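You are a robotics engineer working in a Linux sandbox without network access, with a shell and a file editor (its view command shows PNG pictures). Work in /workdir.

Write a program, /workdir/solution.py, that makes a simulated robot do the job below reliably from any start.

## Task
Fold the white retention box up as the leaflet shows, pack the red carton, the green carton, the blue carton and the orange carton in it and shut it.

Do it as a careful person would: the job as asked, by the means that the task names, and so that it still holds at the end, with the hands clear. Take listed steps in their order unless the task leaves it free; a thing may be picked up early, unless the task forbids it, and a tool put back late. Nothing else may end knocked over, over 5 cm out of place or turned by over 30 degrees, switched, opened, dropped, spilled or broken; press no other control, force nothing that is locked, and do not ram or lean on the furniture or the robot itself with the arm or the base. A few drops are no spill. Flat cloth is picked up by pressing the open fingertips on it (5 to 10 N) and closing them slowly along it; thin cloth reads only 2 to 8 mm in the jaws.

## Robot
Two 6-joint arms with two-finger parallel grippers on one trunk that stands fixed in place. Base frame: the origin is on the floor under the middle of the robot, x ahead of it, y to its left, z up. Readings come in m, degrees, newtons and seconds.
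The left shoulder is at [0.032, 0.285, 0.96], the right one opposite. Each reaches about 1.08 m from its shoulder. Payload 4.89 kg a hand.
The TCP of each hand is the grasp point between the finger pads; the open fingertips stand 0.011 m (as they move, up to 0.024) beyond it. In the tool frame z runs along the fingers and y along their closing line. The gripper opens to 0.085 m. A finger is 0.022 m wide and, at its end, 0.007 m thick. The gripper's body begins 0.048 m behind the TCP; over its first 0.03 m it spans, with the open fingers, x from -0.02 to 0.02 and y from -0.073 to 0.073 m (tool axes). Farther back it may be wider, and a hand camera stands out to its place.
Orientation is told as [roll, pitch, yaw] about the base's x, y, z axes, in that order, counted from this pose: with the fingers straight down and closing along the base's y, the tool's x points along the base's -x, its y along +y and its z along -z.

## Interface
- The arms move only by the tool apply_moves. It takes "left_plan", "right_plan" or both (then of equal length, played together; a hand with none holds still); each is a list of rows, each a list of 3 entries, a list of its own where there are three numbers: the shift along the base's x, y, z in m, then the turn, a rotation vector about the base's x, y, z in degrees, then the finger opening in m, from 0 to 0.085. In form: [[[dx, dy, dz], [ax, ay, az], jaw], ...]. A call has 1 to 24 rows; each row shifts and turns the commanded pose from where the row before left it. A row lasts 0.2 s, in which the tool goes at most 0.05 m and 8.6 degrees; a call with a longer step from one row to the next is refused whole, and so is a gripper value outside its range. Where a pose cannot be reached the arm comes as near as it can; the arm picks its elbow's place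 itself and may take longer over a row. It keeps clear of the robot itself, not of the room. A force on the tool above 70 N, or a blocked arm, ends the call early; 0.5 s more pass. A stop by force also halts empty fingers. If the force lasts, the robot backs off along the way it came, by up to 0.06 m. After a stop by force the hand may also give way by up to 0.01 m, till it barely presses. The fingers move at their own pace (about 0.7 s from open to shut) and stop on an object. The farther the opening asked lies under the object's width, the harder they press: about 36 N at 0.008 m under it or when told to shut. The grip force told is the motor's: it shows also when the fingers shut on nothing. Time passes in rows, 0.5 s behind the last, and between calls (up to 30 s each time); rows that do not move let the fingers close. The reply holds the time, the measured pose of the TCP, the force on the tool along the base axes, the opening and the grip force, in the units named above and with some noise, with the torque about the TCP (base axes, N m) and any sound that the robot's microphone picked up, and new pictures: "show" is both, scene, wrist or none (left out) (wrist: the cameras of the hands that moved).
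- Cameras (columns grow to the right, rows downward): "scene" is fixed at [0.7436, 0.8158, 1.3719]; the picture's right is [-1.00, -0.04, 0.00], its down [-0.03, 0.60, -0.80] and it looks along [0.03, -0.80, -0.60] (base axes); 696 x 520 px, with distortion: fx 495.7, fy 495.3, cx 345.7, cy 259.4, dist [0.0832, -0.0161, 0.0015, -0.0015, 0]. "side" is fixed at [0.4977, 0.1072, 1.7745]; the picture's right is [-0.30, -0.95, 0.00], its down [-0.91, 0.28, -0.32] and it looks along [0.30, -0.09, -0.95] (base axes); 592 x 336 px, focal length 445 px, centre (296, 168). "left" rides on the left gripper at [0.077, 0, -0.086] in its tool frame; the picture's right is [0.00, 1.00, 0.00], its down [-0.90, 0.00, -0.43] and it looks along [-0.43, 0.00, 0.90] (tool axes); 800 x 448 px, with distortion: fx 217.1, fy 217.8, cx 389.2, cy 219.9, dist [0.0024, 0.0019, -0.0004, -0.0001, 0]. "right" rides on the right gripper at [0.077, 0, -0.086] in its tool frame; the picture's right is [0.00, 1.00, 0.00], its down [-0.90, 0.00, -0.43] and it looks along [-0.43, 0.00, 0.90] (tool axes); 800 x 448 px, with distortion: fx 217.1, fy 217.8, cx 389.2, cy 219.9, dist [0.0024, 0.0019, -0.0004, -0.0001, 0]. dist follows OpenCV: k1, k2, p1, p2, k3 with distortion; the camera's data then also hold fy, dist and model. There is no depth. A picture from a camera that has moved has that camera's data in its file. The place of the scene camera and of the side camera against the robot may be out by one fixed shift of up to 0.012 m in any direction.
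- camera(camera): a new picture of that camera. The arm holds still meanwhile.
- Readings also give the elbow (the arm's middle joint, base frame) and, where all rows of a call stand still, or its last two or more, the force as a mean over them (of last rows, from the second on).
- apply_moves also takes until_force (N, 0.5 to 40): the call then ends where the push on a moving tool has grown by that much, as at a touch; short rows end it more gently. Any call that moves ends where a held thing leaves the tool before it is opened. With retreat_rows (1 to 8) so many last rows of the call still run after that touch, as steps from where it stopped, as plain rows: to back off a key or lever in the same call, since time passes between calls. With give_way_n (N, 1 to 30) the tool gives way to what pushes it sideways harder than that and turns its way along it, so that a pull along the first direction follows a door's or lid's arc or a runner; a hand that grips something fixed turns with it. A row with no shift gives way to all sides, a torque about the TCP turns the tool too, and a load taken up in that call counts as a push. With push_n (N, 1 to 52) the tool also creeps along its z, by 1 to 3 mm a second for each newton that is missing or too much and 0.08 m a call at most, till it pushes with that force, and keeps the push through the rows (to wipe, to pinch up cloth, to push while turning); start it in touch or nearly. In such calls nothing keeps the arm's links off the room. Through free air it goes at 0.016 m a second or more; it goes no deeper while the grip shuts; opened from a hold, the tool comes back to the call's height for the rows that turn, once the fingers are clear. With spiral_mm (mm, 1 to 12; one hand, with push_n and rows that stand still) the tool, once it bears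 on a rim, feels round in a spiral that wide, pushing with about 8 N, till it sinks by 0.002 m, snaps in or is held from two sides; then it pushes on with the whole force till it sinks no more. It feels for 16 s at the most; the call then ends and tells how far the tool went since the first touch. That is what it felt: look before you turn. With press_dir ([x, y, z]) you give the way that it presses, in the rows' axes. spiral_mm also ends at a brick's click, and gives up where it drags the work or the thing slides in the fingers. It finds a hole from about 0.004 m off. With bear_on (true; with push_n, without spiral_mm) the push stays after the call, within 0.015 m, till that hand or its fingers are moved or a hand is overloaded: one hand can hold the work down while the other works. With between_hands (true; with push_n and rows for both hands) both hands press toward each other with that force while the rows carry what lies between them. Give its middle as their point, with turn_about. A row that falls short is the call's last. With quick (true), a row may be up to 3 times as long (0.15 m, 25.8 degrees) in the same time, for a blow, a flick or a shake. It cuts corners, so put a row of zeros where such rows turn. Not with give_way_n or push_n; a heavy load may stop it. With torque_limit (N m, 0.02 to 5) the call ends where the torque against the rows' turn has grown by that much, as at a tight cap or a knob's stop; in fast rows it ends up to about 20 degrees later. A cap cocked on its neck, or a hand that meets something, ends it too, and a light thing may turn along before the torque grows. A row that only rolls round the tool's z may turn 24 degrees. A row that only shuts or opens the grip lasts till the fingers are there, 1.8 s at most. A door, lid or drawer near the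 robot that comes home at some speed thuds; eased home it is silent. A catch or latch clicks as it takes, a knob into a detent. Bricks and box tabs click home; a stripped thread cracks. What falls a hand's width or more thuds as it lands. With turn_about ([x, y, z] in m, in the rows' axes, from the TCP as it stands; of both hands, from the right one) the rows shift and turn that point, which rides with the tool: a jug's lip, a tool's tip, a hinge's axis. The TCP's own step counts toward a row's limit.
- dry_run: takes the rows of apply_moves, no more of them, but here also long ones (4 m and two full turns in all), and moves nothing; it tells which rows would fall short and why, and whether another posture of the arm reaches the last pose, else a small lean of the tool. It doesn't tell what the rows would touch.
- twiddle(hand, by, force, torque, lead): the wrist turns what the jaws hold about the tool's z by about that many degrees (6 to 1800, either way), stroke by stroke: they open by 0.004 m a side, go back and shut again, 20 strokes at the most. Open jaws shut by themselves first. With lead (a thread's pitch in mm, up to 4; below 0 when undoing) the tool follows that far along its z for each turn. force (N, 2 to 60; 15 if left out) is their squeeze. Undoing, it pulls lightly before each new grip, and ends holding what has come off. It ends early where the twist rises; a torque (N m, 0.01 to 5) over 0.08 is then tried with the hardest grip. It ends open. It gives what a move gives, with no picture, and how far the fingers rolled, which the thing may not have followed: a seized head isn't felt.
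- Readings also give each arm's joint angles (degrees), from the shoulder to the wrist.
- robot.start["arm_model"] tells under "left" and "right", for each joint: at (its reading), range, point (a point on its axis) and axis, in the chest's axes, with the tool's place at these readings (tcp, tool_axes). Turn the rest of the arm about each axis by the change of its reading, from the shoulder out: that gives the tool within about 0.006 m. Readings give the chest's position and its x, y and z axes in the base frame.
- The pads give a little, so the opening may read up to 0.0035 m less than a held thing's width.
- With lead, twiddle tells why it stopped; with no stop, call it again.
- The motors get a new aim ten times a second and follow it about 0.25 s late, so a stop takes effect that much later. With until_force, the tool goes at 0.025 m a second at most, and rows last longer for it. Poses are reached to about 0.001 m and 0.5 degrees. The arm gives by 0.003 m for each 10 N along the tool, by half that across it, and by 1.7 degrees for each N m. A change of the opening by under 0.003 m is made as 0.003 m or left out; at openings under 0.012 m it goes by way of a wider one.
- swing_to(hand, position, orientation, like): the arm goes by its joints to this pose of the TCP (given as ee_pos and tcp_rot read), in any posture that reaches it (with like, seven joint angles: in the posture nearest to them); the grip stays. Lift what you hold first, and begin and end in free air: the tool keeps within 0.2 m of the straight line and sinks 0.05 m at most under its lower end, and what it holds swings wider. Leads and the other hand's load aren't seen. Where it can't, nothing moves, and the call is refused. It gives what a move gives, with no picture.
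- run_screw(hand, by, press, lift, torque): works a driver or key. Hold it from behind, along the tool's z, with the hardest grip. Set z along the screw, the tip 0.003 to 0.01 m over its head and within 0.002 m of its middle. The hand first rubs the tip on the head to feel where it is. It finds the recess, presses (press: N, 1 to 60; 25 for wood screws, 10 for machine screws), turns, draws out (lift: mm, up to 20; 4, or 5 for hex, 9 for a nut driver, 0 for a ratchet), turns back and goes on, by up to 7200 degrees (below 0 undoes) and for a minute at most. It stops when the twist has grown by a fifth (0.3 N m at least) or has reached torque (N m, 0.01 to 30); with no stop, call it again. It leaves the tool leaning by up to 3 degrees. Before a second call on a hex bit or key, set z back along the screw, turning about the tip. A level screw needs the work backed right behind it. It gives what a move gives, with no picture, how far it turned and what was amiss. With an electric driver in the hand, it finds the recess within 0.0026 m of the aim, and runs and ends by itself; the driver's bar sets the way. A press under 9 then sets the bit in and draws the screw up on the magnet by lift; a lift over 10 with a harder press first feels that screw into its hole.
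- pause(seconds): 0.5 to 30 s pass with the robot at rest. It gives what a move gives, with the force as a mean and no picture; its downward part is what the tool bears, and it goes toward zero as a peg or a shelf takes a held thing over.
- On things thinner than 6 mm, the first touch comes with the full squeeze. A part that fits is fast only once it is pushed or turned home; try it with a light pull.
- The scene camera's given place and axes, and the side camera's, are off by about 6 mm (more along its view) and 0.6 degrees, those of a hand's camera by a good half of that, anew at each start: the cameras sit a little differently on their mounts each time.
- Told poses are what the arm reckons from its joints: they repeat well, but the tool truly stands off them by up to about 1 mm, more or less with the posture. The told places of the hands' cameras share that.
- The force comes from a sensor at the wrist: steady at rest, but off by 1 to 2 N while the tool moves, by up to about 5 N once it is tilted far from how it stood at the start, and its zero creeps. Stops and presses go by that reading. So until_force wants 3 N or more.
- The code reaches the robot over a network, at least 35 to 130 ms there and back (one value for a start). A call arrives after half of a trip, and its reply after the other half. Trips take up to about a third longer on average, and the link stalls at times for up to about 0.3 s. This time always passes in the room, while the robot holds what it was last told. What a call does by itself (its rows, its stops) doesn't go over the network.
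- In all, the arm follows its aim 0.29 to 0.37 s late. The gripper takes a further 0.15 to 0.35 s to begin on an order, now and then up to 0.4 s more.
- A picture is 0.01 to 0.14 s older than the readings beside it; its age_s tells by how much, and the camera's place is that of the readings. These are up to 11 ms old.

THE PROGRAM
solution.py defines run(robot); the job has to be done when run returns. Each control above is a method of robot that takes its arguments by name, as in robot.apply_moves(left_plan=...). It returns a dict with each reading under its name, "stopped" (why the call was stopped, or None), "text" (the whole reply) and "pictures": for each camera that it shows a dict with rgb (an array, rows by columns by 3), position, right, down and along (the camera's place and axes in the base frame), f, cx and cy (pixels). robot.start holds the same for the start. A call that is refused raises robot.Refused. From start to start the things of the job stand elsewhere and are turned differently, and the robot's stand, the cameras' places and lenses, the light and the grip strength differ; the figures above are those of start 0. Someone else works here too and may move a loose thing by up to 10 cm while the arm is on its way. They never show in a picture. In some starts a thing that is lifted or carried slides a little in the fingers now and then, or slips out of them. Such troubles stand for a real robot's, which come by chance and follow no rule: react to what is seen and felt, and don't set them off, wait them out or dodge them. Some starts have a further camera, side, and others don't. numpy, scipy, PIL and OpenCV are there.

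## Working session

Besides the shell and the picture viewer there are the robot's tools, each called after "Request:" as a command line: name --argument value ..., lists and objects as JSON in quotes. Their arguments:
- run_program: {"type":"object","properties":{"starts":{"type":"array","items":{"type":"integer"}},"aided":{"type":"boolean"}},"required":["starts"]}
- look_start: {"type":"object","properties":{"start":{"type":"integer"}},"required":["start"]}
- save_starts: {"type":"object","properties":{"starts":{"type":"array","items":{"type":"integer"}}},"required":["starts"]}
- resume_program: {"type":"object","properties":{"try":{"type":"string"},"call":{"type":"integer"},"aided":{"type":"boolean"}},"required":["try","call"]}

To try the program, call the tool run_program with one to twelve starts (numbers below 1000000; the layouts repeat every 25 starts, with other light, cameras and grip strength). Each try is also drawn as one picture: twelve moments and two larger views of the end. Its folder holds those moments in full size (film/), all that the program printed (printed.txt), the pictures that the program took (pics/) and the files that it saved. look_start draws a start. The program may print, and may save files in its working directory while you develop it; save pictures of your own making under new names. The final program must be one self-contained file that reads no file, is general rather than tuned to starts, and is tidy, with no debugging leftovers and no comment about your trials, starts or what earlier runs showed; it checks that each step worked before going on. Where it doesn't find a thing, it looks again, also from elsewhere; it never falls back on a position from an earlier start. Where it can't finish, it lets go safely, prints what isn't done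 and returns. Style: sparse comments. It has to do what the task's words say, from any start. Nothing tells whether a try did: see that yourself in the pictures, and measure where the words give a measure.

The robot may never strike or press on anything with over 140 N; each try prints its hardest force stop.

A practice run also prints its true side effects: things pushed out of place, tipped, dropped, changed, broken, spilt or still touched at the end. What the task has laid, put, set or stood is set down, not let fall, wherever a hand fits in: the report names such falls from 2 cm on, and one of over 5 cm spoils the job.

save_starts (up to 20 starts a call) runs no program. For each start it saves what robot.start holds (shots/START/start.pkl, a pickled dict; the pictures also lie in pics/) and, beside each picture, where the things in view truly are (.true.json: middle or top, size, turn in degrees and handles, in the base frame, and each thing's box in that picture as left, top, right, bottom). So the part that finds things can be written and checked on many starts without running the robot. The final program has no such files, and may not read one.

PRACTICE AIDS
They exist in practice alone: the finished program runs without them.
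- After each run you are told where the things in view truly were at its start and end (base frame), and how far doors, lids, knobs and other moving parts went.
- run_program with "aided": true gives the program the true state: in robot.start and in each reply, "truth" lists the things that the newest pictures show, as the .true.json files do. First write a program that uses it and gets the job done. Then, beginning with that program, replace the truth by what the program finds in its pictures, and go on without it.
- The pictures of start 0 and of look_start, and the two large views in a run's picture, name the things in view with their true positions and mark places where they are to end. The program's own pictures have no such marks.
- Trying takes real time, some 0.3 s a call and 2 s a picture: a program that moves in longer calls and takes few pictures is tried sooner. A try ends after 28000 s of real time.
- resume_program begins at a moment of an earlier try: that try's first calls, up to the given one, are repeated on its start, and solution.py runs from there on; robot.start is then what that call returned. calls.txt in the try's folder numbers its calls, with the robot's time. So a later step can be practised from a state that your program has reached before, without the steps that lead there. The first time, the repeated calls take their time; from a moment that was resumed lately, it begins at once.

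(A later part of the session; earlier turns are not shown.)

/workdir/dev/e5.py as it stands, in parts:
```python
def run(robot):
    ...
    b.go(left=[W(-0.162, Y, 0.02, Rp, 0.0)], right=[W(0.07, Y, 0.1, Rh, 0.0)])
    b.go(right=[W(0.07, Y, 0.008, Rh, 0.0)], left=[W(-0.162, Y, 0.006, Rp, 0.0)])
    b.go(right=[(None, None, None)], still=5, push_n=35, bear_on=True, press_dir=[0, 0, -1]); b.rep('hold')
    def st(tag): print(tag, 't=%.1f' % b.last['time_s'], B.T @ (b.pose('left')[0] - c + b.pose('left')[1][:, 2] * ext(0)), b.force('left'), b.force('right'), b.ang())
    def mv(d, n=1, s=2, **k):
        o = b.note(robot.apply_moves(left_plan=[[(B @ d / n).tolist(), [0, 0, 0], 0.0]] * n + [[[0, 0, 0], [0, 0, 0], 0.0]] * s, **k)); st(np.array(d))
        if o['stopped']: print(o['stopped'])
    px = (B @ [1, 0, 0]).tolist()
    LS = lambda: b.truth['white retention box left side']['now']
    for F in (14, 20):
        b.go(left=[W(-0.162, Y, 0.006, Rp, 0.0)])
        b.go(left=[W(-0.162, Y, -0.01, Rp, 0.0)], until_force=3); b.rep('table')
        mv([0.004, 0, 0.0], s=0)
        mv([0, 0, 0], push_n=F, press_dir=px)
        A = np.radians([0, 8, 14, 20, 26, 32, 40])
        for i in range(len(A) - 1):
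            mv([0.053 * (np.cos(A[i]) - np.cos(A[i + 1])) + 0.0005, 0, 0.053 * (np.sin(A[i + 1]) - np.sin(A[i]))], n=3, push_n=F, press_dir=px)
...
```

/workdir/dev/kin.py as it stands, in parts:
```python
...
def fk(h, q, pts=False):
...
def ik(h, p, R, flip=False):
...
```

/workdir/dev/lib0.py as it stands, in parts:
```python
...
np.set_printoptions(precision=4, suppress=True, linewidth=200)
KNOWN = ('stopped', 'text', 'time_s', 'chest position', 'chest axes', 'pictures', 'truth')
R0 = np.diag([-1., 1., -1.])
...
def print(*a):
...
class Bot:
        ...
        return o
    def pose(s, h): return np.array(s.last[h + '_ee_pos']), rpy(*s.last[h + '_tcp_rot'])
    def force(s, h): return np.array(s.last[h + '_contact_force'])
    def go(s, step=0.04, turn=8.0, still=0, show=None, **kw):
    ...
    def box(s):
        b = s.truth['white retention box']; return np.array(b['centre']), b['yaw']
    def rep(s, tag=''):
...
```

```bash
cd /workdir/dev; cat > rep.py <<'E'
"""My own rough stand-in for the robot and the blank, for checking motion geometry offline."""
import numpy as np, mujoco, cv2, sys, os
from scipy.spatial.transform import Rotation as Rot
from scipy.spatial import ConvexHull
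import kin
R0 = np.diag([-1., 1., -1.]); T = 0.003; ZT = 0.74
def mir(P): return [(-x, y) for x, y in P]
def flip(P): return [(x, -y) for x, y in P]
def rect(x0, x1, y0, y1): return [(x0, y0), (x1, y0), (x1, y1), (x0, y1)]
EAR = [(94.5, 73.2), (142.5, 73.2), (142.5, 112.5), (132.5, 132.4), (94.5, 132.4)]
WING = [(87, 136), (95.8, 138), (104.7, 143.7), (113.3, 153), (121.5, 165.3), (129.4, 181), (131.7, 190), (131.7, 248.5), (87, 266)]
PAN = {'base': (None, None, None, rect(-91.4, 91.4, -76.5, 76.5), 0),
       'right side': ('base', (91.4, 0), (0, -1), rect(91.4, 144.4, -73.2, 73.2), 146), 'left side': ('base', (-91.4, 0), (0, 1), rect(-144.4, -91.4, -73.2, 73.2), 146),
       'right back ear': ('right side', (118, 73.2), (1, 0), EAR, 48), 'left back ear': ('left side', (-118, 73.2), (1, 0), mir(EAR), 48),
       'right front ear': ('right side', (118, -73.2), (-1, 0), flip(EAR), 48), 'left front ear': ('left side', (-118, -73.2), (-1, 0), mir(flip(EAR)), 48),
       'front wall': ('base', (0, -76.5), (-1, 0), rect(-92, 92, -129.6, -76.5), 183), 'wall top': ('front wall', (0, -129.6), (-1, 0), rect(-88.5, 88.5, -136.4, -129.6), 177),
       'inner wall': ('wall top', (0, -136.4), (-1, 0), [(-88.3, -136.4), (88.3, -136.4), (85.5, -186.6), (-85.5, -186.6)], 176),
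       'back wall': ('base', (0, 76.5), (1, 0), rect(-91.4, 91.4, 76.5, 129.7), 183), 'lid': ('back wall', (0, 129.7), (1, 0), rect(-87, 87, 129.7, 272.7), 174),
       'right lid wing': ('lid', (87, 201), (0, -1), WING, 130), 'left lid wing': ('lid', (-87, 201), (0, 1), mir(WING), 130),
       'lid flap': ('lid', (0, 272.7), (1, 0), [(-82.5, 272.7), (82.5, 272.7), (70.7, 317.5), (-70.7, 317.5)], 165)}
COL = {'red': (.7, .1, .08), 'green': (.05, .45, .2), 'blue': (.08, .15, .6), 'orange': (.85, .35, .05)}
def s(v): return ' '.join('%.6g' % x for x in np.ravel(v))
class Refused(Exception): pass
class Sim:
    Refused = Refused
    def __init__(S, box=(0.749, -0.095, -2), cartons=None, edge=0.58, ela=16, ty=1.62, mu=0.6, mut=0.5, lock=True, hands=None, pics=False):
        S.ela = np.radians(ela); S.lock = lock; S.pics = pics; A = []; X = []; S.nm = 0
        def mesh(V): S.nm += 1; A.append(f'<mesh name="m{S.nm}" vertex="{s(V)}"/>'); return f'type="mesh" mesh="m{S.nm}"'
        def panel(n, o):
            par, pv, ax, P, L = PAN[n]; pv = np.array(pv or (0, 0)) / 1000; P = np.array(P) / 1000 - pv
            g = f'<geom name="{n}" {mesh([(x, y, z) for x, y in P for z in (-T / 2, T / 2)])} density="150" rgba=".85 .84 .8 1" friction="{mut}" contype="1" conaffinity="7"/>'
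            kids = ''.join(panel(k, pv) for k in PAN if PAN[k][0] == n)
            if par is None: return f'<body name="{n}" pos="{box[0]} {box[1]} {ZT + T / 2}" euler="0 0 {box[2]}"><freejoint name="base"/>{g}{kids}</body>'
            return f'<body name="{n}" pos="{s(pv - o)} 0"><joint name="{n}" axis="{s(ax)} 0" stiffness="{ty * L / 1000 / S.ela}" damping="{L * 3e-5}" armature="3e-5" range="-60 175"/>{g}{kids}</body>'
        def bar(a, b, w, t):
            a, b = np.array(a), np.array(b); d = (b - a) / np.linalg.norm(b - a) * t / 2; n = np.array([-d[1], d[0]])
            return mesh([(x, *p) for p in (a + n, a - n, b + n, b - n, a - d * .8, b + d * .8) for x in (-w, w)])
        EQ = []; AC = []; hands = hands or {'left': (0.54, 0.2, 1.04), 'right': (0.56, -0.3, 1.03)}
        for h, ct, ca in (('left', 2, 5), ('right', 4, 3)):
            G = f'rgba=".1 .1 .1 1" contype="{ct}" conaffinity="{ca}" friction="{mu}" priority="1"'; F = ''
            for k in (1, -1):
                F += f'''<body pos="0 {k * .0132} -.0775" gravcomp="1"><joint name="{h}{k}a" axis="{k} 0 0" armature="2e-3" damping=".3"/><geom name="{h} link{k}" {bar((0, 0), (k * .037, .044), .0195, .011)} {G} mass=".03"/>
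<body pos="0 {k * .037} .044" gravcomp="1"><joint name="{h}{k}b" axis="{-k} 0 0" armature="1e-3"/><geom name="{h} pad{k}" type="box" size=".011 .0035 .01875" pos="0 {-k * .0042} .0258" {G.replace('.1 .1 .1', '.25 .25 .25')} mass=".03"/>
<geom name="{h} foll{k}" {mesh([(x, k * y, z) for x in (-.0075, .0075) for y, z in ((-.004, -.005), (-.004, .03), (.001, .03), (.005, .008), (.023, -.003), (.02, -.012))])} {G} mass=".02"/></body></body>
<body pos="0 {k * .0306} -.0835" gravcomp="1"><joint name="{h}{k}c" axis="{k} 0 0" armature="1e-3"/><geom name="{h} drv{k}" {bar((0, 0), (k * .0315, -.0038), .0075, .011)} {G} mass=".01"/><geom name="{h} cpl{k}" {bar((k * .0315, -.0038), (k * .0376, .0435), .0135, .011)} {G} mass=".02"/></body>'''
                EQ += [f'<joint joint1="{h}{k}{j}" joint2="{h}1a" solref=".003 1" solimp=".99 .999 .001"/>' for j in 'abc' if (k, j) != (1, 'a')]
            p = s(hands[h])
            X.append(f'''<body name="{h}m" mocap="true" pos="{p}" quat="0 0 1 0"/><body name="{h}" pos="{p}" quat="0 0 1 0" gravcomp="1"><freejoint name="{h}"/><inertial pos="0 0 0" mass="2" diaginertia=".02 .02 .02"/>
<geom name="{h} body" type="cylinder" size=".0375 .028" pos="0 0 -.112" {G}/><geom name="{h} palm" type="box" size=".02 .03 .011" pos="0 0 -.075" {G}/><geom name="{h} wrist" type="cylinder" size=".041 .07" pos="0 0 -.21" {G}/>
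<geom name="{h} cam" type="box" size=".014 .018 .014" pos=".084 0 -.101" euler="0 -25 0" {G}/><geom name="{h} stalk" type="box" size=".025 .005 .004" pos=".055 0 -.12" {G}/>{F}</body>''')
            EQ.append(f'<weld body1="{h}m" body2="{h}" solref="-250 -12" solimp=".9 .9 .001" torquescale="1"/>')
            AC.append(f'<position name="{h}" joint="{h}1a" kp="120" forcerange="-4 4"/>')
        for j in ('front wall', 'wall top', 'inner wall'): EQ.append(f'<joint name="lock {j}" joint1="{j}" polycoef="1.5708 0 0 0 0" active="false" solref=".004 1" solimp=".99 .999 .001"/>')
        cartons = cartons or {'red': (0.802, 0.389, -116), 'green': (0.9, 0.381, 128), 'blue': (0.67, -0.389, -167), 'orange': (0.922, -0.333, 96)}
        for n, c in cartons.items(): X.append(f'<body name="{n}" pos="{c[0]} {c[1]} {ZT + .0105}" euler="0 0 {c[2]}"><freejoint/><geom name="{n}" type="box" size=".033 .018 .0105" mass=".02" rgba="{s(COL[n])} 1" friction="{mut}" contype="1" conaffinity="7"/></body>')
        B = panel('base', None)
        xml = f'''<mujoco><compiler angle="degree"/><option timestep="0.001" cone="elliptic" impratio="10" integrator="implicitfast"/><default><geom solref=".003 1" solimp=".99 .998 .001"/></default><asset>{''.join(A)}</asset><worldbody>
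<geom name="table" type="box" size=".4 1 .02" pos="{edge + .4} 0 {ZT - .02}" rgba=".36 .38 .38 1" friction="{mut}" contype="1" conaffinity="7"/>{B}{''.join(X)}</worldbody>
<contact><exclude body1="front wall" body2="inner wall"/></contact><equality>{''.join(EQ)}</equality><actuator>{''.join(AC)}</actuator></mujoco>'''
        m = S.m = mujoco.MjModel.from_xml_string(xml); d = S.d = mujoco.MjData(m); mujoco.mj_forward(m, d)
        S.names = list(PAN)[1:]; S.ja = np.array([m.joint(n).qposadr[0] for n in S.names]); S.cartons = cartons
        S.H = ('left', 'right'); S.aim = {h: S.pose(h) for h in S.H}; S.lag = {h: S.pose(h) for h in S.H}; S.jaw = {h: .085 for h in S.H}; S.jw = dict(S.jaw); S.bear = {h: None for h in S.H}
        S.own = np.array([0 if m.geom(g).name.startswith('left ') and m.geom(g).name not in PAN else 1 if m.geom(g).name.startswith('right ') and m.geom(g).name not in PAN else -1 for g in range(m.ngeom)])
        S.F = np.zeros((2, 3)); S.touch = {}; S.locked = False; S.frames = []; S.every = None; S.minq = {}; S.faces = None; S.calls = 0; S.fmax = 0; S.sound = None
        S.run(0.2); S.start = S.read(None, 'both')
    def pose(S, h): b = S.d.body(h); return b.xpos.copy(), b.xmat.reshape(3, 3).copy()
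    def width(S, h): return max(0., 2 * (.0055 + .0575 * np.sin(np.radians(40.06) - S.d.joint(h + '1a').qpos[0])))
    def run(S, t):
        m, d = S.m, S.d; f6 = np.zeros(6)
        for _ in range(round(t / .01)):
            for i, h in enumerate(S.H):
                p, R = S.aim[h]
                if S.bear[h] is not None:
                    n, F = S.bear[h]; p = p + n * np.clip((F + S.F[i] @ n) * .002, -.02, .02) * .01; S.aim[h] = (p, R)
                q, Q = S.lag[h]; q = q + (p - q) * .09; Q = Rot.from_rotvec(Rot.from_matrix(R @ Q.T).as_rotvec() * .09).as_matrix() @ Q if abs(R - Q).max() > 1e-5 else Q; S.lag[h] = (q, Q)
                d.mocap_pos[i] = q; mujoco.mju_mat2Quat(d.mocap_quat[i], Q.ravel())
                S.jw[h] += np.clip(S.jaw[h] - S.jw[h], -.0012, .0012); w = S.jw[h] - (0.004 if S.jw[h] < .0005 else 0); d.ctrl[i] = np.radians(40.06) - np.arcsin((w / 2 - .0055) / .0575)
            for _ in range(5):
                mujoco.mj_step(m, d, 2); q = d.qpos[S.ja]; m.qpos_spring[S.ja] = np.clip(m.qpos_spring[S.ja], q - S.ela, q + S.ela)
            if S.lock and not S.locked and (abs(np.degrees(q[6:9]) - 90) < 12).all() and abs(np.degrees(q[6:9]).sum() - 270) < 9:
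                S.locked = True; d.eq_active[-3:] = 1; S.sound = 'a click'
            F = np.zeros((2, 3))
            for c in range(d.ncon):
                k = d.contact[c]; a, b = S.own[k.geom1], S.own[k.geom2]
                if a < 0 and b < 0: continue
                mujoco.mj_contactForce(m, d, c, f6); f = k.frame.reshape(3, 3).T @ f6[:3]
                if a >= 0: F[a] -= f
                if b >= 0: F[b] += f
                n = (m.geom(k.geom1).name, m.geom(k.geom2).name)
                if f6[0] > .2 and not any('pad' in x for x in n): S.touch[n] = max(S.touch.get(n, 0), round(f6[0], 1))
            S.F += (F - S.F) * .4; S.fmax = max(S.fmax, np.linalg.norm(S.F, axis=1).max())
            if S.every and round(d.time * 100) % round(S.every * 100) == 0: S.frames.append((d.time, d.geom_xpos.copy(), d.geom_xmat.copy()))
    def clear(S, poses):
        C = {}
        for h in S.H:
            p, R = poses[h]; q = kin.ik(h, p, R)
            if q is None or (q < kin.LO).any() or (q > kin.HI).any(): return -1, f'{h} joints {q}'
            P = kin.fk(h, q, True)[2]; L = lambda a, b, r: [(*(a + (b - a) * t), r) for t in np.linspace(0, 1, 6)]
            up = P[6] - R[:, 2] * .05; w1 = P[5] + (P[5] - P[6]) * .5; w0 = P[4] + (P[4] - P[5]) * .4
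            C[h] = np.array(L(P[1], P[2], .06) + L(P[3], P[4], .045) + L(w0, P[5], .043) + L(w1, P[6], .043) + L(up, p - R[:, 2] * .1, .043) + L(p - R[:, 2] * .06, p, .02) + [(*(p + R @ v), r) for v, r in (([.08, 0, -.1], .027), ([0, .045, -.06], .024), ([0, -.045, -.06], .024))])
            low = (C[h][:30, 2] - C[h][:30, 3] - ZT)[C[h][:30, 0] > .52]
            if len(low) and low.min() < .01: return -1, f'{h} arm at the table'
            S.minq[h] = min(S.minq.get(h, 99), q[2])
        a, b = C['left'], C['right']
        return (np.linalg.norm(a[:, None, :3] - b[None, :, :3], axis=2) - a[:, None, 3] - b[None, :, 3]).min(), 'arms meet'
    def apply_moves(S, left_plan=None, right_plan=None, show=None, until_force=None, push_n=None, press_dir=None, bear_on=False, **kw):
        plans = {h: p for h, p in zip(S.H, (left_plan, right_plan)) if p}; stop = None; extra = {}; S.calls += 1
        n = len(next(iter(plans.values())))
        if not 1 <= n <= 24 or any(len(p) != n or any(np.linalg.norm(r[0]) > .05 or np.linalg.norm(r[1]) > (24 if np.linalg.norm(np.cross(r[1], S.pose(h)[1][:, 2])) < .3 else 8.6) or not 0 <= r[2] <= .085 for r in p) for h, p in plans.items()): raise Refused('rows')
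        for h in S.H:
            if h in plans: S.bear[h] = None
            if S.bear[h] is None: S.aim[h] = S.pose(h)
        F0 = S.F.copy()
        if push_n:
            for h in plans: S.bear[h] = (np.array(press_dir, float) / np.linalg.norm(press_dir) if press_dir is not None else S.aim[h][1][:, 2].copy(), push_n)
            for _ in range(60):
                if all(-S.F[S.H.index(h)] @ S.bear[h][0] > push_n * .8 for h in plans): break
                S.run(.05)
        for i in range(n):
            nxt = {h: (S.aim[h][0] + plans[h][i][0], Rot.from_rotvec(np.radians(plans[h][i][1])).as_matrix() @ S.aim[h][1]) if h in plans else S.aim[h] for h in S.H}
            c, why = S.clear(nxt); S.gap = min(getattr(S, 'gap', 1), c)
            if c < 0.005: extra[next(iter(plans)) + ' hand out of reach, approached as far as the arm can'] = f'row {i + 1} {why} {c:.3f}'; break
            k = max([10] + [int(np.linalg.norm(p[i][0]) / .025 / .02) for p in plans.values() if until_force])
            for h in plans: S.jaw[h] = plans[h][i][2]
            for _ in range(k):
                for h in plans: S.aim[h] = (S.aim[h][0] + np.array(plans[h][i][0]) / k, Rot.from_rotvec(np.radians(plans[h][i][1]) / k).as_matrix() @ S.aim[h][1])
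                S.run(.02)
                for h in plans:
                    j = S.H.index(h)
                    if np.linalg.norm(S.F[j]) > 70: stop = f'stopped in row {i + 1} ({h} hand): the force on the tool passed its limit'
                    if until_force and np.linalg.norm(S.F[j] - F0[j]) > until_force: stop = f'stopped in row {i + 1} ({h} hand): the force on the tool changed by as much as was asked'
                if stop: break
            if stop:
                for h in plans: S.aim[h] = S.lag[h] = S.pose(h)
                break
            if all(not np.any(p[i][0]) and not np.any(p[i][1]) for p in plans.values()):
                for _ in range(16):
                    if all(abs(S.jaw[h] - S.jw[h]) < 1e-6 for h in plans): break
                    S.run(.1)
        S.run(.6)
        if not bear_on:
            for h in plans: S.bear[h] = None
        o = S.read(stop, show, plans); o.update(extra); S.run(.15); return o
    def pause(S, seconds): S.run(seconds); return S.read(None)
    def camera(S, camera): o = S.read(None); o['pictures'] = {camera: S.picture(camera)} if S.pics else {camera: None}; return o
    def picture(S, c):
        if c in S.H:
            p, R = S.pose(c); o = dict(position=p + R @ [.077, 0, -.086], right=R[:, 1], down=R @ [-.9023, 0, -.4311], along=R @ [-.4311, 0, .9023], f=217.1, cx=389.2, cy=219.9); size = (800, 448)
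        else: o = look([.7436, .8158, 1.3719], [.77, 0, .75], 495., (696, 520)) if c == 'scene' else look([.5, .1, 1.77], [.8, 0, .74], 445., (592, 336)); size = (696, 520) if c == 'scene' else (592, 336)
        o['rgb'] = S.render(o, size, skip=(c + ' cam', c + ' stalk')); o['age_s'] = .03; return o
    def read(S, stop, show=None, moved=('left', 'right')):
        o = {'stopped': stop, 'text': '', 'time_s': round(S.d.time, 1), 'pictures': {}}
        if S.sound: o['sound'] = S.sound; S.sound = None
        for i, h in enumerate(S.H):
            p, R = S.pose(h); q = kin.ik(h, p, R)
            o.update({h + '_ee_pos': p.round(4).tolist(), h + '_tcp_rot': Rot.from_matrix(R @ R0).as_euler('xyz', degrees=True).round(2).tolist(), h + '_contact_force': S.F[i].round(1).tolist(), h + '_ft_torque': [0, 0, 0], h + '_width': round(S.width(h), 4), h + '_finger_force': 0., h + '_joint angles': np.insert(q if q is not None else np.zeros(6), 2, 0).tolist()})
        if show and S.pics:
            for c in ([] if show == 'scene' else list(moved)) + ([] if show == 'wrist' else ['scene']): o['pictures'][c] = S.picture(c)
        def thing(n, b):
            b = S.d.body(b); R = b.xmat.reshape(3, 3); return dict(name=n, centre=b.xpos.round(4).tolist(), yaw=round(np.degrees(np.arctan2(R[1, 0], R[0, 0])), 1), tilt=round(np.degrees(np.arccos(min(1, R[2, 2])))))
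        o['truth'] = [thing('white retention box', 'base')] + [thing(n + ' carton', n) for n in S.cartons] + [dict(name='white retention box ' + n, now=round(np.degrees(S.d.qpos[a]), 1)) for n, a in zip(S.names, S.ja)]
        return o
    def render(S, c, size, state=None, skip=()):
        m = S.m
        if S.faces is None:
            S.faces = []
            for g in range(m.ngeom):
                z = m.geom_size[g]; t = m.geom_type[g]
                if t == 7: a = m.mesh_vertadr[m.geom_dataid[g]]; V = m.mesh_vert[a:a + m.mesh_vertnum[m.geom_dataid[g]]].astype(float)
                elif t == 6: V = np.array([(x, y, w) for x in (-1, 1) for y in (-1, 1) for w in (-1, 1)]) * z
                else: V = np.array([(z[0] * np.cos(a), z[0] * np.sin(a), w * z[1]) for a in np.arange(12) * np.pi / 6 for w in (-1, 1)])
                for e in np.unique(ConvexHull(V).equations.round(3), axis=0):
                    P = V[abs(V @ e[:3] + e[3] - (V @ e[:3] + e[3]).max()) < 3e-4]
                    if len(P) < 3: continue
                    u = P[0] - P.mean(0); v = np.cross(e[:3], u); S.faces.append((g, P[np.argsort(np.arctan2((P - P.mean(0)) @ v, (P - P.mean(0)) @ u))], e[:3]))
        xp, xm = state or (S.d.geom_xpos, S.d.geom_xmat); W, H = size; img = np.full((H, W, 3), 150, np.uint8); zb = np.zeros((H, W), np.float32); C = np.array([c['right'], c['down'], c['along']])
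        for g, P, n in S.faces:
            if m.geom(g).name in skip: continue
            R = xm[g].reshape(3, 3); X = (P @ R.T + xp[g] - c['position']) @ C.T; nw = R @ n; nc = C @ nw; d0 = nc @ X[0]
            if d0 >= -1e-6 or X[:, 2].max() < .02: continue
            if X[:, 2].min() < .02:
                Y = []
                for a, b in zip(X, np.roll(X, -1, 0)):
                    if a[2] >= .02: Y.append(a)
                    if (a[2] >= .02) != (b[2] >= .02): Y.append(a + (b - a) * (.02 - a[2]) / (b[2] - a[2]))
                X = np.array(Y)
            uv = X[:, :2] / X[:, 2:] * c['f'] + [c['cx'], c['cy']]; a = np.clip(uv.min(0).astype(int) - 1, 0, size); b = np.clip(uv.max(0).astype(int) + 2, 0, size)
            if (b <= a).any(): continue
            u, v = np.arange(a[0], b[0], dtype='f4')[None], np.arange(a[1], b[1], dtype='f4')[:, None]; k = np.ones((b[1] - a[1], b[0] - a[0]), bool)
            for p, q in zip(uv, np.roll(uv, -1, 0)): k &= (q[0] - p[0]) * (v - p[1]) - (q[1] - p[1]) * (u - p[0]) <= 0
            iz = (nc[0] * (u - c['cx']) / c['f'] + nc[1] * (v - c['cy']) / c['f'] + nc[2]) / d0; Z = zb[a[1]:b[1], a[0]:b[0]]; k &= iz > Z; Z[k] = iz[k]
            col = m.geom_rgba[g, :3] * (.62 + .3 * nw @ [.45, .25, .85]); img[a[1]:b[1], a[0]:b[0]][k] = np.clip(col * 255 + (25 * nw @ [.3, .6, .7] + 15 if S.own[g] >= 0 else 0), 0, 255)
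        return img
    def film(S, path, eye, at, times, cols=4, size=(480, 360), f=520):
        ims = []
        for t in times:
            tt, xp, xm = min(S.frames, key=lambda a: abs(a[0] - t)); im = S.render(look(eye, at, f, size), size, (xp, xm)); cv2.putText(im, '%.1f' % tt, (4, 16), 0, .5, (255, 255, 0)); ims.append(im)
        while len(ims) % cols: ims.append(ims[0] * 0)
        cv2.imwrite(path, np.vstack([np.hstack(ims[i:i + cols]) for i in range(0, len(ims), cols)])[..., ::-1])
def look(eye, at, f, size):
    z = np.subtract(at, eye); z /= np.linalg.norm(z); x = np.cross(z, [0, 0, 1]); x /= np.linalg.norm(x)
    return dict(position=np.array(eye, float), right=x, down=np.cross(z, x), along=z, f=f, cx=size[0] / 2, cy=size[1] / 2)
def play(files, **kw):
    S = Sim(**kw); S.every = 0.2; ns = {}; exec(compile(''.join(open(f).read() for f in files), 'prog', 'exec'), ns); S.ns = ns
    return S, ns
E
cat > t1.py <<'E'
import rep, time, numpy as np
S, ns = rep.play(['lib0.py', 'e5.py']); t = time.time(); ns['run'](S); print(time.time() - t, S.d.time, S.touch, S.gap)
print(open('log.txt').read()[:2600])
S.film('../tmp/a.png', (0.55, -0.45, 0.92), (0.68, -0.1, 0.8), np.linspace(8, 28, 8))
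E
python3 t1.py
```

```text
3.82647705078125 27.440000000010553 {} 0.0018976594717500517
hold t=7.0 | l e[-0.1 -0.   0. ] F[0. 0. 0.] | r e[ 0.  -0.2 -4.9] F[ 0.4 -0.9 33.8]  box [0.749, -0.095, 0.7417] -2.0 0
STOP stopped in row 1 (left hand): the force on the tool changed by as much as w []
table t=9.1 | l e[0. 0. 0.] F[ 0. -0.  0.] | r e[ 0.1 -0.2 -4.9] F[ 0.3 -1.4 35.5]  box [0.749, -0.0951, 0.7417] -2.0 0
[0.004 0.    0.   ] t=10.0 [-0.1581 -0.0299 -0.0003] [-0.4  0.1  1. ] [ 1.  -1.4 36.7]  box [0.749, -0.0951, 0.7416] -2.0 0
[0 0 0] t=11.8 [-0.1549 -0.0299 -0.0002] [-13.8   0.5   0.3] [ 1.7 -1.  33.4]  box [0.7494, -0.0951, 0.7417] -2.0 0
[0.001  0.     0.0074] t=13.5 [-0.1545 -0.03    0.0071] [-14.1   0.4  -0.4] [ 2.6 -1.9 38.4] LS=7.1 box [0.7496, -0.0951, 0.7416] -2.0 0
[0.0016 0.     0.0054] t=15.3 [-0.1535 -0.0299  0.0125] [-14.1   1.   -0.4] [ 3.7 -0.1 30. ] LS=11.9 box [0.7497, -0.0952, 0.7416] -2.0 0
[0.0021 0.     0.0053] t=17.0 [-0.1468 -0.0299  0.0178] [-0.  0.  0.] [ 3.9 -0.6 33.1]  box [0.7499, -0.0952, 0.7417] -2.0 0
STOP stopped in row 1 (left hand): the force on the tool changed by as much as w []
table t=19.1 | l e[0. 0. 0.] F[-0. -0.  0.] | r e[ 0.4 -0.1 -4.9] F[ 1.7 -0.7 35.4]  box [0.7498, -0.0952, 0.7417] -1.9 0
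[0.004 0.    0.   ] t=20.1 [-0.1572 -0.03   -0.0003] [-0.3  0.   1. ] [ 2.5 -1.3 38.3]  box [0.7498, -0.0952, 0.7416] -1.9 0
[0 0 0] t=21.9 [-0.1537 -0.03   -0.0003] [-19.5   0.9  -0.3] [ 4.2 -0.9 33.7]  box [0.7506, -0.0952, 0.7416] -2.0 0
[0.001  0.     0.0074] t=23.6 [-0.1531 -0.0299  0.0071] [-20.2   0.6   0.3] [ 5.5 -3.  41.1] LS=7.4 box [0.751, -0.0953, 0.7416] -2.0 0
[0.0016 0.     0.0054] t=25.4 [-0.1519 -0.0299  0.0128] [-17.9   0.6   0.3] [ 4.9  0.2 29.6] LS=12.6 box [0.7513, -0.0953, 0.7417] -2.0 0
[0.0021 0.     0.0053] t=26.5 [-0.1509 -0.03    0.0165] [-18.6   0.4   0.8] [ 5.5 -1.2 34.3] LS=15.8 box [0.7515, -0.0953, 0.7416] -2.0 0
[0.0027 0.     0.0051] t=27.3 [-0.1427 -0.03    0.0165] [-0. -0. -0.] [ 4.9 -1.1 34.6]  box [0.7515, -0.0953, 0.7417] -2.0 0
```

```bash
cd /workdir; ls -la . dev runs tmp; cat dev/lib0.py
```

```text
.:
total 44
drwxr-xr-x  8 agent agent 4096 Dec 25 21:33 .
drwxr-xr-x 22 root  root  4096 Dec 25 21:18 ..
drwxr-xr-x  2 agent agent 4096 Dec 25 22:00 dev
-rwxr-xr-x  1 agent agent   95 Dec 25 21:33 last
drwxr-xr-x  2 agent agent 4096 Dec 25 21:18 pics
drwxr-xr-x 11 agent agent 4096 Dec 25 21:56 runs
drwxr-xr-x 27 agent agent 4096 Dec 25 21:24 shots
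-rw-r--r--  1 agent agent 5613 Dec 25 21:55 solution.py
drwxr-xr-x  3 agent agent 4096 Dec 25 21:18 start0
drwxr-xr-x  2 agent agent 4096 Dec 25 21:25 tmp

dev:
total 80
drwxr-xr-x 2 agent agent  4096 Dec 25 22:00 .
drwxr-xr-x 8 agent agent  4096 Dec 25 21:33 ..
-rw-r--r-- 1 agent agent   843 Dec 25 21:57 camlib.py
-rw-r--r-- 1 agent agent   951 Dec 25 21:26 e1.py
-rw-r--r-- 1 agent agent  1768 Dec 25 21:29 e2.py
-rw-r--r-- 1 agent agent  1778 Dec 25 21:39 e3.py
-rw-r--r-- 1 agent agent  1276 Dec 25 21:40 e4.py
-rw-r--r-- 1 agent agent  2122 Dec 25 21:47 e5.py
-rw-r--r-- 1 agent agent  1075 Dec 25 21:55 e6.py
-rw-r--r-- 1 agent agent  3417 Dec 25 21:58 fitgeo.py
-rw-r--r-- 1 agent agent  2124 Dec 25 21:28 kin.py
-rw-r--r-- 1 agent agent  4538 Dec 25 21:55 lib0.py
-rw-r--r-- 1 agent agent  1949 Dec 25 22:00 log.txt
-rw-r--r-- 1 agent agent 19247 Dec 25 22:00 rep.py
-rw-r--r-- 1 agent agent   273 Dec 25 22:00 t1.py

runs:
total 44
drwxr-xr-x 11 agent agent 4096 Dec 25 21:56 .
drwxr-xr-x  8 agent agent 4096 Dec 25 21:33 ..
drwxr-xr-x  4 agent agent 4096 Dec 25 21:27 003_start19
drwxr-xr-x  4 agent agent 4096 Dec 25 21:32 004_start19
drwxr-xr-x  4 agent agent 4096 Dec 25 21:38 005_start19
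drwxr-xr-x  4 agent agent 4096 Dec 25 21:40 006_start19
drwxr-xr-x  4 agent agent 4096 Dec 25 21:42 007_start19
drwxr-xr-x  4 agent agent 4096 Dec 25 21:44 008_start19
drwxr-xr-x  4 agent agent 4096 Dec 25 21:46 009_start19
drwxr-xr-x  4 agent agent 4096 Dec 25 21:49 010_start19
drwxr-xr-x  4 agent agent 4096 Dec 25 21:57 011_start19

tmp:
total 4324
drwxr-xr-x 2 agent agent    4096 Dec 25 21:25 .
drwxr-xr-x 8 agent agent    4096 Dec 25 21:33 ..
-rw-r--r-- 1 agent agent  155235 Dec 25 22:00 a.png
-rw-r--r-- 1 agent agent 4262741 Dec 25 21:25 b.png
import numpy as np, cv2, json, pickle
from scipy.spatial.transform import Rotation as Rot
np.set_printoptions(precision=4, suppress=True, linewidth=200)
KNOWN = ('stopped', 'text', 'time_s', 'chest position', 'chest axes', 'pictures', 'truth')
R0 = np.diag([-1., 1., -1.])
def rpy(r, p, y): return Rot.from_euler('xyz', [r, p, y], degrees=True).as_matrix() @ R0
def to_rpy(R): return Rot.from_matrix(R @ R0).as_euler('xyz', degrees=True)
def rv(v): return Rot.from_rotvec(np.radians(v)).as_matrix()
def Rz(a): return rv([0, 0, a])
def Rx(a): return rv([a, 0, 0])
def Ry(a): return rv([0, a, 0])
import builtins
_log = []
def print(*a):
    _log.append(' '.join(str(x) for x in a)); open('log.txt', 'w').write('\n'.join(_log) + '\n')
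def ext(w): return 0.011 + 0.0572 * (np.sqrt(1 - ((w / 2 - 0.005) / 0.0572) ** 2) - 0.755)
class Bot:
    def __init__(s, robot):
        s.r = robot; s.last = robot.start; s.truth = {}; s.note(robot.start)
        s.cmd = {h: s.pose(h) for h in ('left', 'right')}
        s.jaw = {h: min(0.085, s.last[h + '_width']) for h in ('left', 'right')}
    def note(s, o):
        if 'left_ee_pos' in o: s.last = o
        t = o.get('truth')
        if t:
            if isinstance(t, dict): t = t.get('things', t)
            for x in t: s.truth[x['name']] = x
        return o
    def pose(s, h): return np.array(s.last[h + '_ee_pos']), rpy(*s.last[h + '_tcp_rot'])
    def force(s, h): return np.array(s.last[h + '_contact_force'])
    def go(s, step=0.04, turn=8.0, still=0, show=None, **kw):
        """kw left/right = list of (p, R, jaw) way points"""
        paths = {h: kw.pop(h) for h in ('left', 'right') if h in kw}
        n = len(next(iter(paths.values())))
        cur = {h: (*s.pose(h), s.jaw[h]) for h in paths}
        rows = {h: [] for h in paths}; ends = {h: [] for h in paths}
        for i in range(n):
            k = 1; d = {}
            for h in paths:
                p, R, j = paths[h][i]
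                p = cur[h][0] if p is None else np.array(p, float); R = cur[h][1] if R is None else R; j = cur[h][2] if j is None else j
                w = np.degrees(Rot.from_matrix(R @ cur[h][1].T).as_rotvec())
                d[h] = (p - cur[h][0], w, j, p, R)
                k = max(k, int(np.ceil(np.linalg.norm(d[h][0]) / step - 1e-6)), int(np.ceil(np.linalg.norm(w) / turn - 1e-6)))
            for h in paths:
                dp, w, j, p, R = d[h]
                for q in range(k):
                    rows[h].append([(dp / k).tolist(), (w / k).tolist(), float(j)])
                    ends[h].append((cur[h][0] + dp * (q + 1) / k, rv(w * (q + 1) / k) @ cur[h][1]))
                cur[h] = (p, R, j)
        for h in paths:
            for q in range(still):
                rows[h].append([[0, 0, 0], [0, 0, 0], float(cur[h][2])]); ends[h].append(ends[h][-1])
        m = len(next(iter(rows.values())))
        for a in range(0, m, 24):
            args = {h + '_plan': rows[h][a:a + 24] for h in paths}
            if show and a + 24 >= m: args['show'] = show
            o = s.note(s.r.apply_moves(**args, **kw))
            for h in paths:
                s.cmd[h] = ends[h][min(a + 24, m) - 1]; s.jaw[h] = rows[h][min(a + 24, m) - 1][2]
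            bad = [k + ': ' + str(o[k]) for k in o if 'reach' in k or 'short' in k]
            odd = [k + ': ' + str(o[k]) for k in o if not (k in KNOWN or k.split('_')[0] in ('left', 'right') or 'allow' in k or k.startswith('stop'))]
            if odd: print('  note', odd)
            if o['stopped'] or bad:
                print('STOP', str(o['stopped'])[:75], bad)
                for h in paths: s.cmd[h] = s.pose(h)
                break
        return o
    def cam(s, c): return s.note(s.r.camera(camera=c))['pictures'][c]
    def box(s):
        b = s.truth['white retention box']; return np.array(b['centre']), b['yaw']
    def rep(s, tag=''):
        print(tag, 't=%.1f' % s.last['time_s'], *[f"| {h[0]} e{np.round((s.pose(h)[0]-s.cmd[h][0])*1000,1)} F{s.force(h)}" for h in ('left', 'right')], s.ang())
    def angles(s):
        print('   ', {n[20:]: t['now'] for n, t in s.truth.items() if 'now' in t and abs(t['now']) > 0.5}, {k: s.truth['white retention box'][k] for k in ('centre', 'yaw', 'tilt')})
    def ang(s):
        sh = lambda n: ''.join(w[0] for w in n[20:].split()).upper()
        t = s.truth.get('white retention box')
        return ' '.join('%s=%.1f' % (sh(n), t['now']) for n, t in s.truth.items() if 'now' in t and abs(t['now']) > 0.5) + (' box %s %s %s' % (t['centre'], t['yaw'], t['tilt']) if t else '')
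```

```bash
cd /workdir/dev; cat e5.py; cat kin.py; cat t1.py; cat camlib.py
```

```text
def run(robot):
    b = Bot(robot)
    c, yaw = b.box(); B = Rz(yaw); c[2] = 0.74
    def W(x, y, z, R, j): 
        R = B @ R; return (c + B @ np.array([x, y, z]) - R[:, 2] * ext(j), R, j)
    Rp = rpy(0, -3, 0); Rh = Rx(10) @ rpy(0, 0, 0); Y = -0.03
    b.go(left=[W(-0.162, Y, 0.02, Rp, 0.0)], right=[W(0.07, Y, 0.1, Rh, 0.0)])
    b.go(right=[W(0.07, Y, 0.008, Rh, 0.0)], left=[W(-0.162, Y, 0.006, Rp, 0.0)])
    b.go(right=[(None, None, None)], still=5, push_n=35, bear_on=True, press_dir=[0, 0, -1]); b.rep('hold')
    def st(tag): print(tag, 't=%.1f' % b.last['time_s'], B.T @ (b.pose('left')[0] - c + b.pose('left')[1][:, 2] * ext(0)), b.force('left'), b.force('right'), b.ang())
    def mv(d, n=1, s=2, **k):
        o = b.note(robot.apply_moves(left_plan=[[(B @ d / n).tolist(), [0, 0, 0], 0.0]] * n + [[[0, 0, 0], [0, 0, 0], 0.0]] * s, **k)); st(np.array(d))
        if o['stopped']: print(o['stopped'])
    px = (B @ [1, 0, 0]).tolist()
    LS = lambda: b.truth['white retention box left side']['now']
    for F in (14, 20):
        b.go(left=[W(-0.162, Y, 0.006, Rp, 0.0)])
        b.go(left=[W(-0.162, Y, -0.01, Rp, 0.0)], until_force=3); b.rep('table')
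        mv([0.004, 0, 0.0], s=0)
        mv([0, 0, 0], push_n=F, press_dir=px)
        A = np.radians([0, 8, 14, 20, 26, 32, 40])
        for i in range(len(A) - 1):
            mv([0.053 * (np.cos(A[i]) - np.cos(A[i + 1])) + 0.0005, 0, 0.053 * (np.sin(A[i + 1]) - np.sin(A[i]))], n=3, push_n=F, press_dir=px)
            if LS() < 1: break
        if LS() > 10: break
    b.cam('left')
    if LS() < 10: return
    c = b.box()[0]; c[2] = 0.74
    for x, z in ((-0.125, 0.03), (-0.115, 0.035), (-0.103, 0.035), (-0.085, 0.035), (-0.07, 0.028), (-0.062, 0.018), (-0.06, 0.01)):
        b.go(left=[W(min(x, -0.085), Y, 0.03, Rp, 0.0), W(x, Y, z, Rp, 0.0)], step=0.012, still=3); st((x, z))
        if x > -0.12:
            b.go(left=[W(min(x, -0.085), Y, 0.035, Rp, 0.0), W(-0.14, Y, 0.025, Rp, 0.0), W(-0.15, Y, 0.012, Rp, 0.0)], step=0.02); st('released')
    b.cam('left'); b.rep()
    for i in range(2): b.note(robot.pause(seconds=5)); b.rep('pause')
import numpy as np
from scipy.spatial.transform import Rotation as Rot
LO = np.array([-170, -95, 2, -66, -170, -175.]); HI = np.array([170, 112, 164, 273, 170, 175.])
M = np.diag([1., -1., 1.])
def _r(ax, a): return Rot.from_rotvec(np.array(ax, float) * a).as_matrix()
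def fk(h, q, pts=False):
    q = np.radians(q)
    R = _r([0, 0, -1], q[0]); b = np.array([0.06, 0.42, 0.96]); P = [b, b + R @ [0, -0.138, 0]]
    R = R @ _r([0, 1, 0], q[1]); P.append(b + R @ [0, -0.138, 0.425]); p = b + R @ [0, -0.007, 0.425]; P.append(p)
    R = R @ _r([0, 1, 0], q[2]); p = p + R @ [0, 0, 0.392]; P.append(p)
    p = p + R @ [0, -0.127, 0]; P.append(p)
    R = R @ _r([0, -1, 0], q[3]) @ _r([0, 1, 0], 0); p = p + R @ [0.1, 0, 0] if False else p
    R = _r([0, 0, -1], q[0]) @ _r([0, 1, 0], q[1] + q[2] - q[3]); p = p + R @ [0.1, 0, 0]; P.append(p)
    R = R @ _r([1, 0, 0], q[4] - np.pi / 2) @ _r([0, 0, 1], q[5]) @ np.diag([-1., 1, -1]); p = p + R[:, 2] * 0.242; P.append(p)
    if h == 'right': p = M @ p; R = M @ R @ M; P = [M @ x for x in P]
    return (p, R, P) if pts else (p, R)
def ik(h, p, R, flip=False):
    if h == 'right': p = M @ p; R = M @ R @ M
    w = p - R[:, 2] * 0.242 - [0.06, 0.42, 0.96]
    r = np.hypot(w[0], w[1])
    if r < 0.14: return None
    q1 = -(np.arctan2(w[1], w[0]) + np.arcsin(0.134 / r))
    c, s = np.cos(q1), np.sin(q1); A = np.array([[c, s, 0], [-s, c, 0], [0, 0, 1]])
    B = A.T @ R @ np.diag([-1., 1, -1]); w = A.T @ w
    e = np.arcsin(np.clip(-B[1, 2], -1, 1)); t = np.arctan2(B[0, 2], B[2, 2]); q6 = np.arctan2(B[1, 0], B[1, 1])
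    if flip: e = -np.pi - e; t += np.pi; q6 = (q6 + 2 * np.pi) % (2 * np.pi) - np.pi
    x = w[0] - 0.1 * np.cos(t); z = w[2] + 0.1 * np.sin(t); d2 = x * x + z * z
    c3 = (d2 - 0.425 ** 2 - 0.392 ** 2) / (2 * 0.425 * 0.392)
    if abs(c3) > 1: return None
    q3 = np.arccos(c3); q2 = np.arctan2(x, z) - np.arctan2(0.392 * np.sin(q3), 0.425 + 0.392 * c3)
    return np.degrees([q1, q2, q3, q2 + q3 - t, e + np.pi / 2, q6])
def ok(h, p, R, m=0):
    q = ik(h, np.array(p, float), R)
    return q is not None and (q >= LO + m).all() and (q <= HI - m).all()
import rep, time, numpy as np
S, ns = rep.play(['lib0.py', 'e5.py']); t = time.time(); ns['run'](S); print(time.time() - t, S.d.time, S.touch, S.gap)
print(open('log.txt').read()[:2600])
S.film('../tmp/a.png', (0.55, -0.45, 0.92), (0.68, -0.1, 0.8), np.linspace(8, 28, 8))
import numpy as np, cv2, json, glob, os
from scipy.spatial.transform import Rotation as Rot
def load(png):
    c = json.load(open(png[:-4] + '.json')); c = {k: (np.array(v) if isinstance(v, list) else v) for k, v in c.items()}
    c['rgb'] = cv2.imread(png)[..., ::-1].copy(); return c
def proj(c, P):
    R = np.array([c['right'], c['down'], c['along']]); X = (P - c['position']) @ R.T
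    z = np.maximum(X[..., 2], 1e-3); x = X[..., 0] / z; y = X[..., 1] / z; k1, k2, p1, p2, k3 = c.get('dist', np.zeros(5)); r = np.minimum(x * x + y * y, 8)
    g = 1 + k1 * r + k2 * r * r + k3 * r ** 3
    return np.stack([(x * g + 2 * p1 * x * y + p2 * (r + 2 * x * x)) * c['f'] + c['cx'], (y * g + p1 * (r + 2 * y * y) + 2 * p2 * x * y) * c.get('fy', c['f']) + c['cy']], -1)
def lastrun(): return max(glob.glob('/workdir/runs/*'), key=os.path.getmtime)
```

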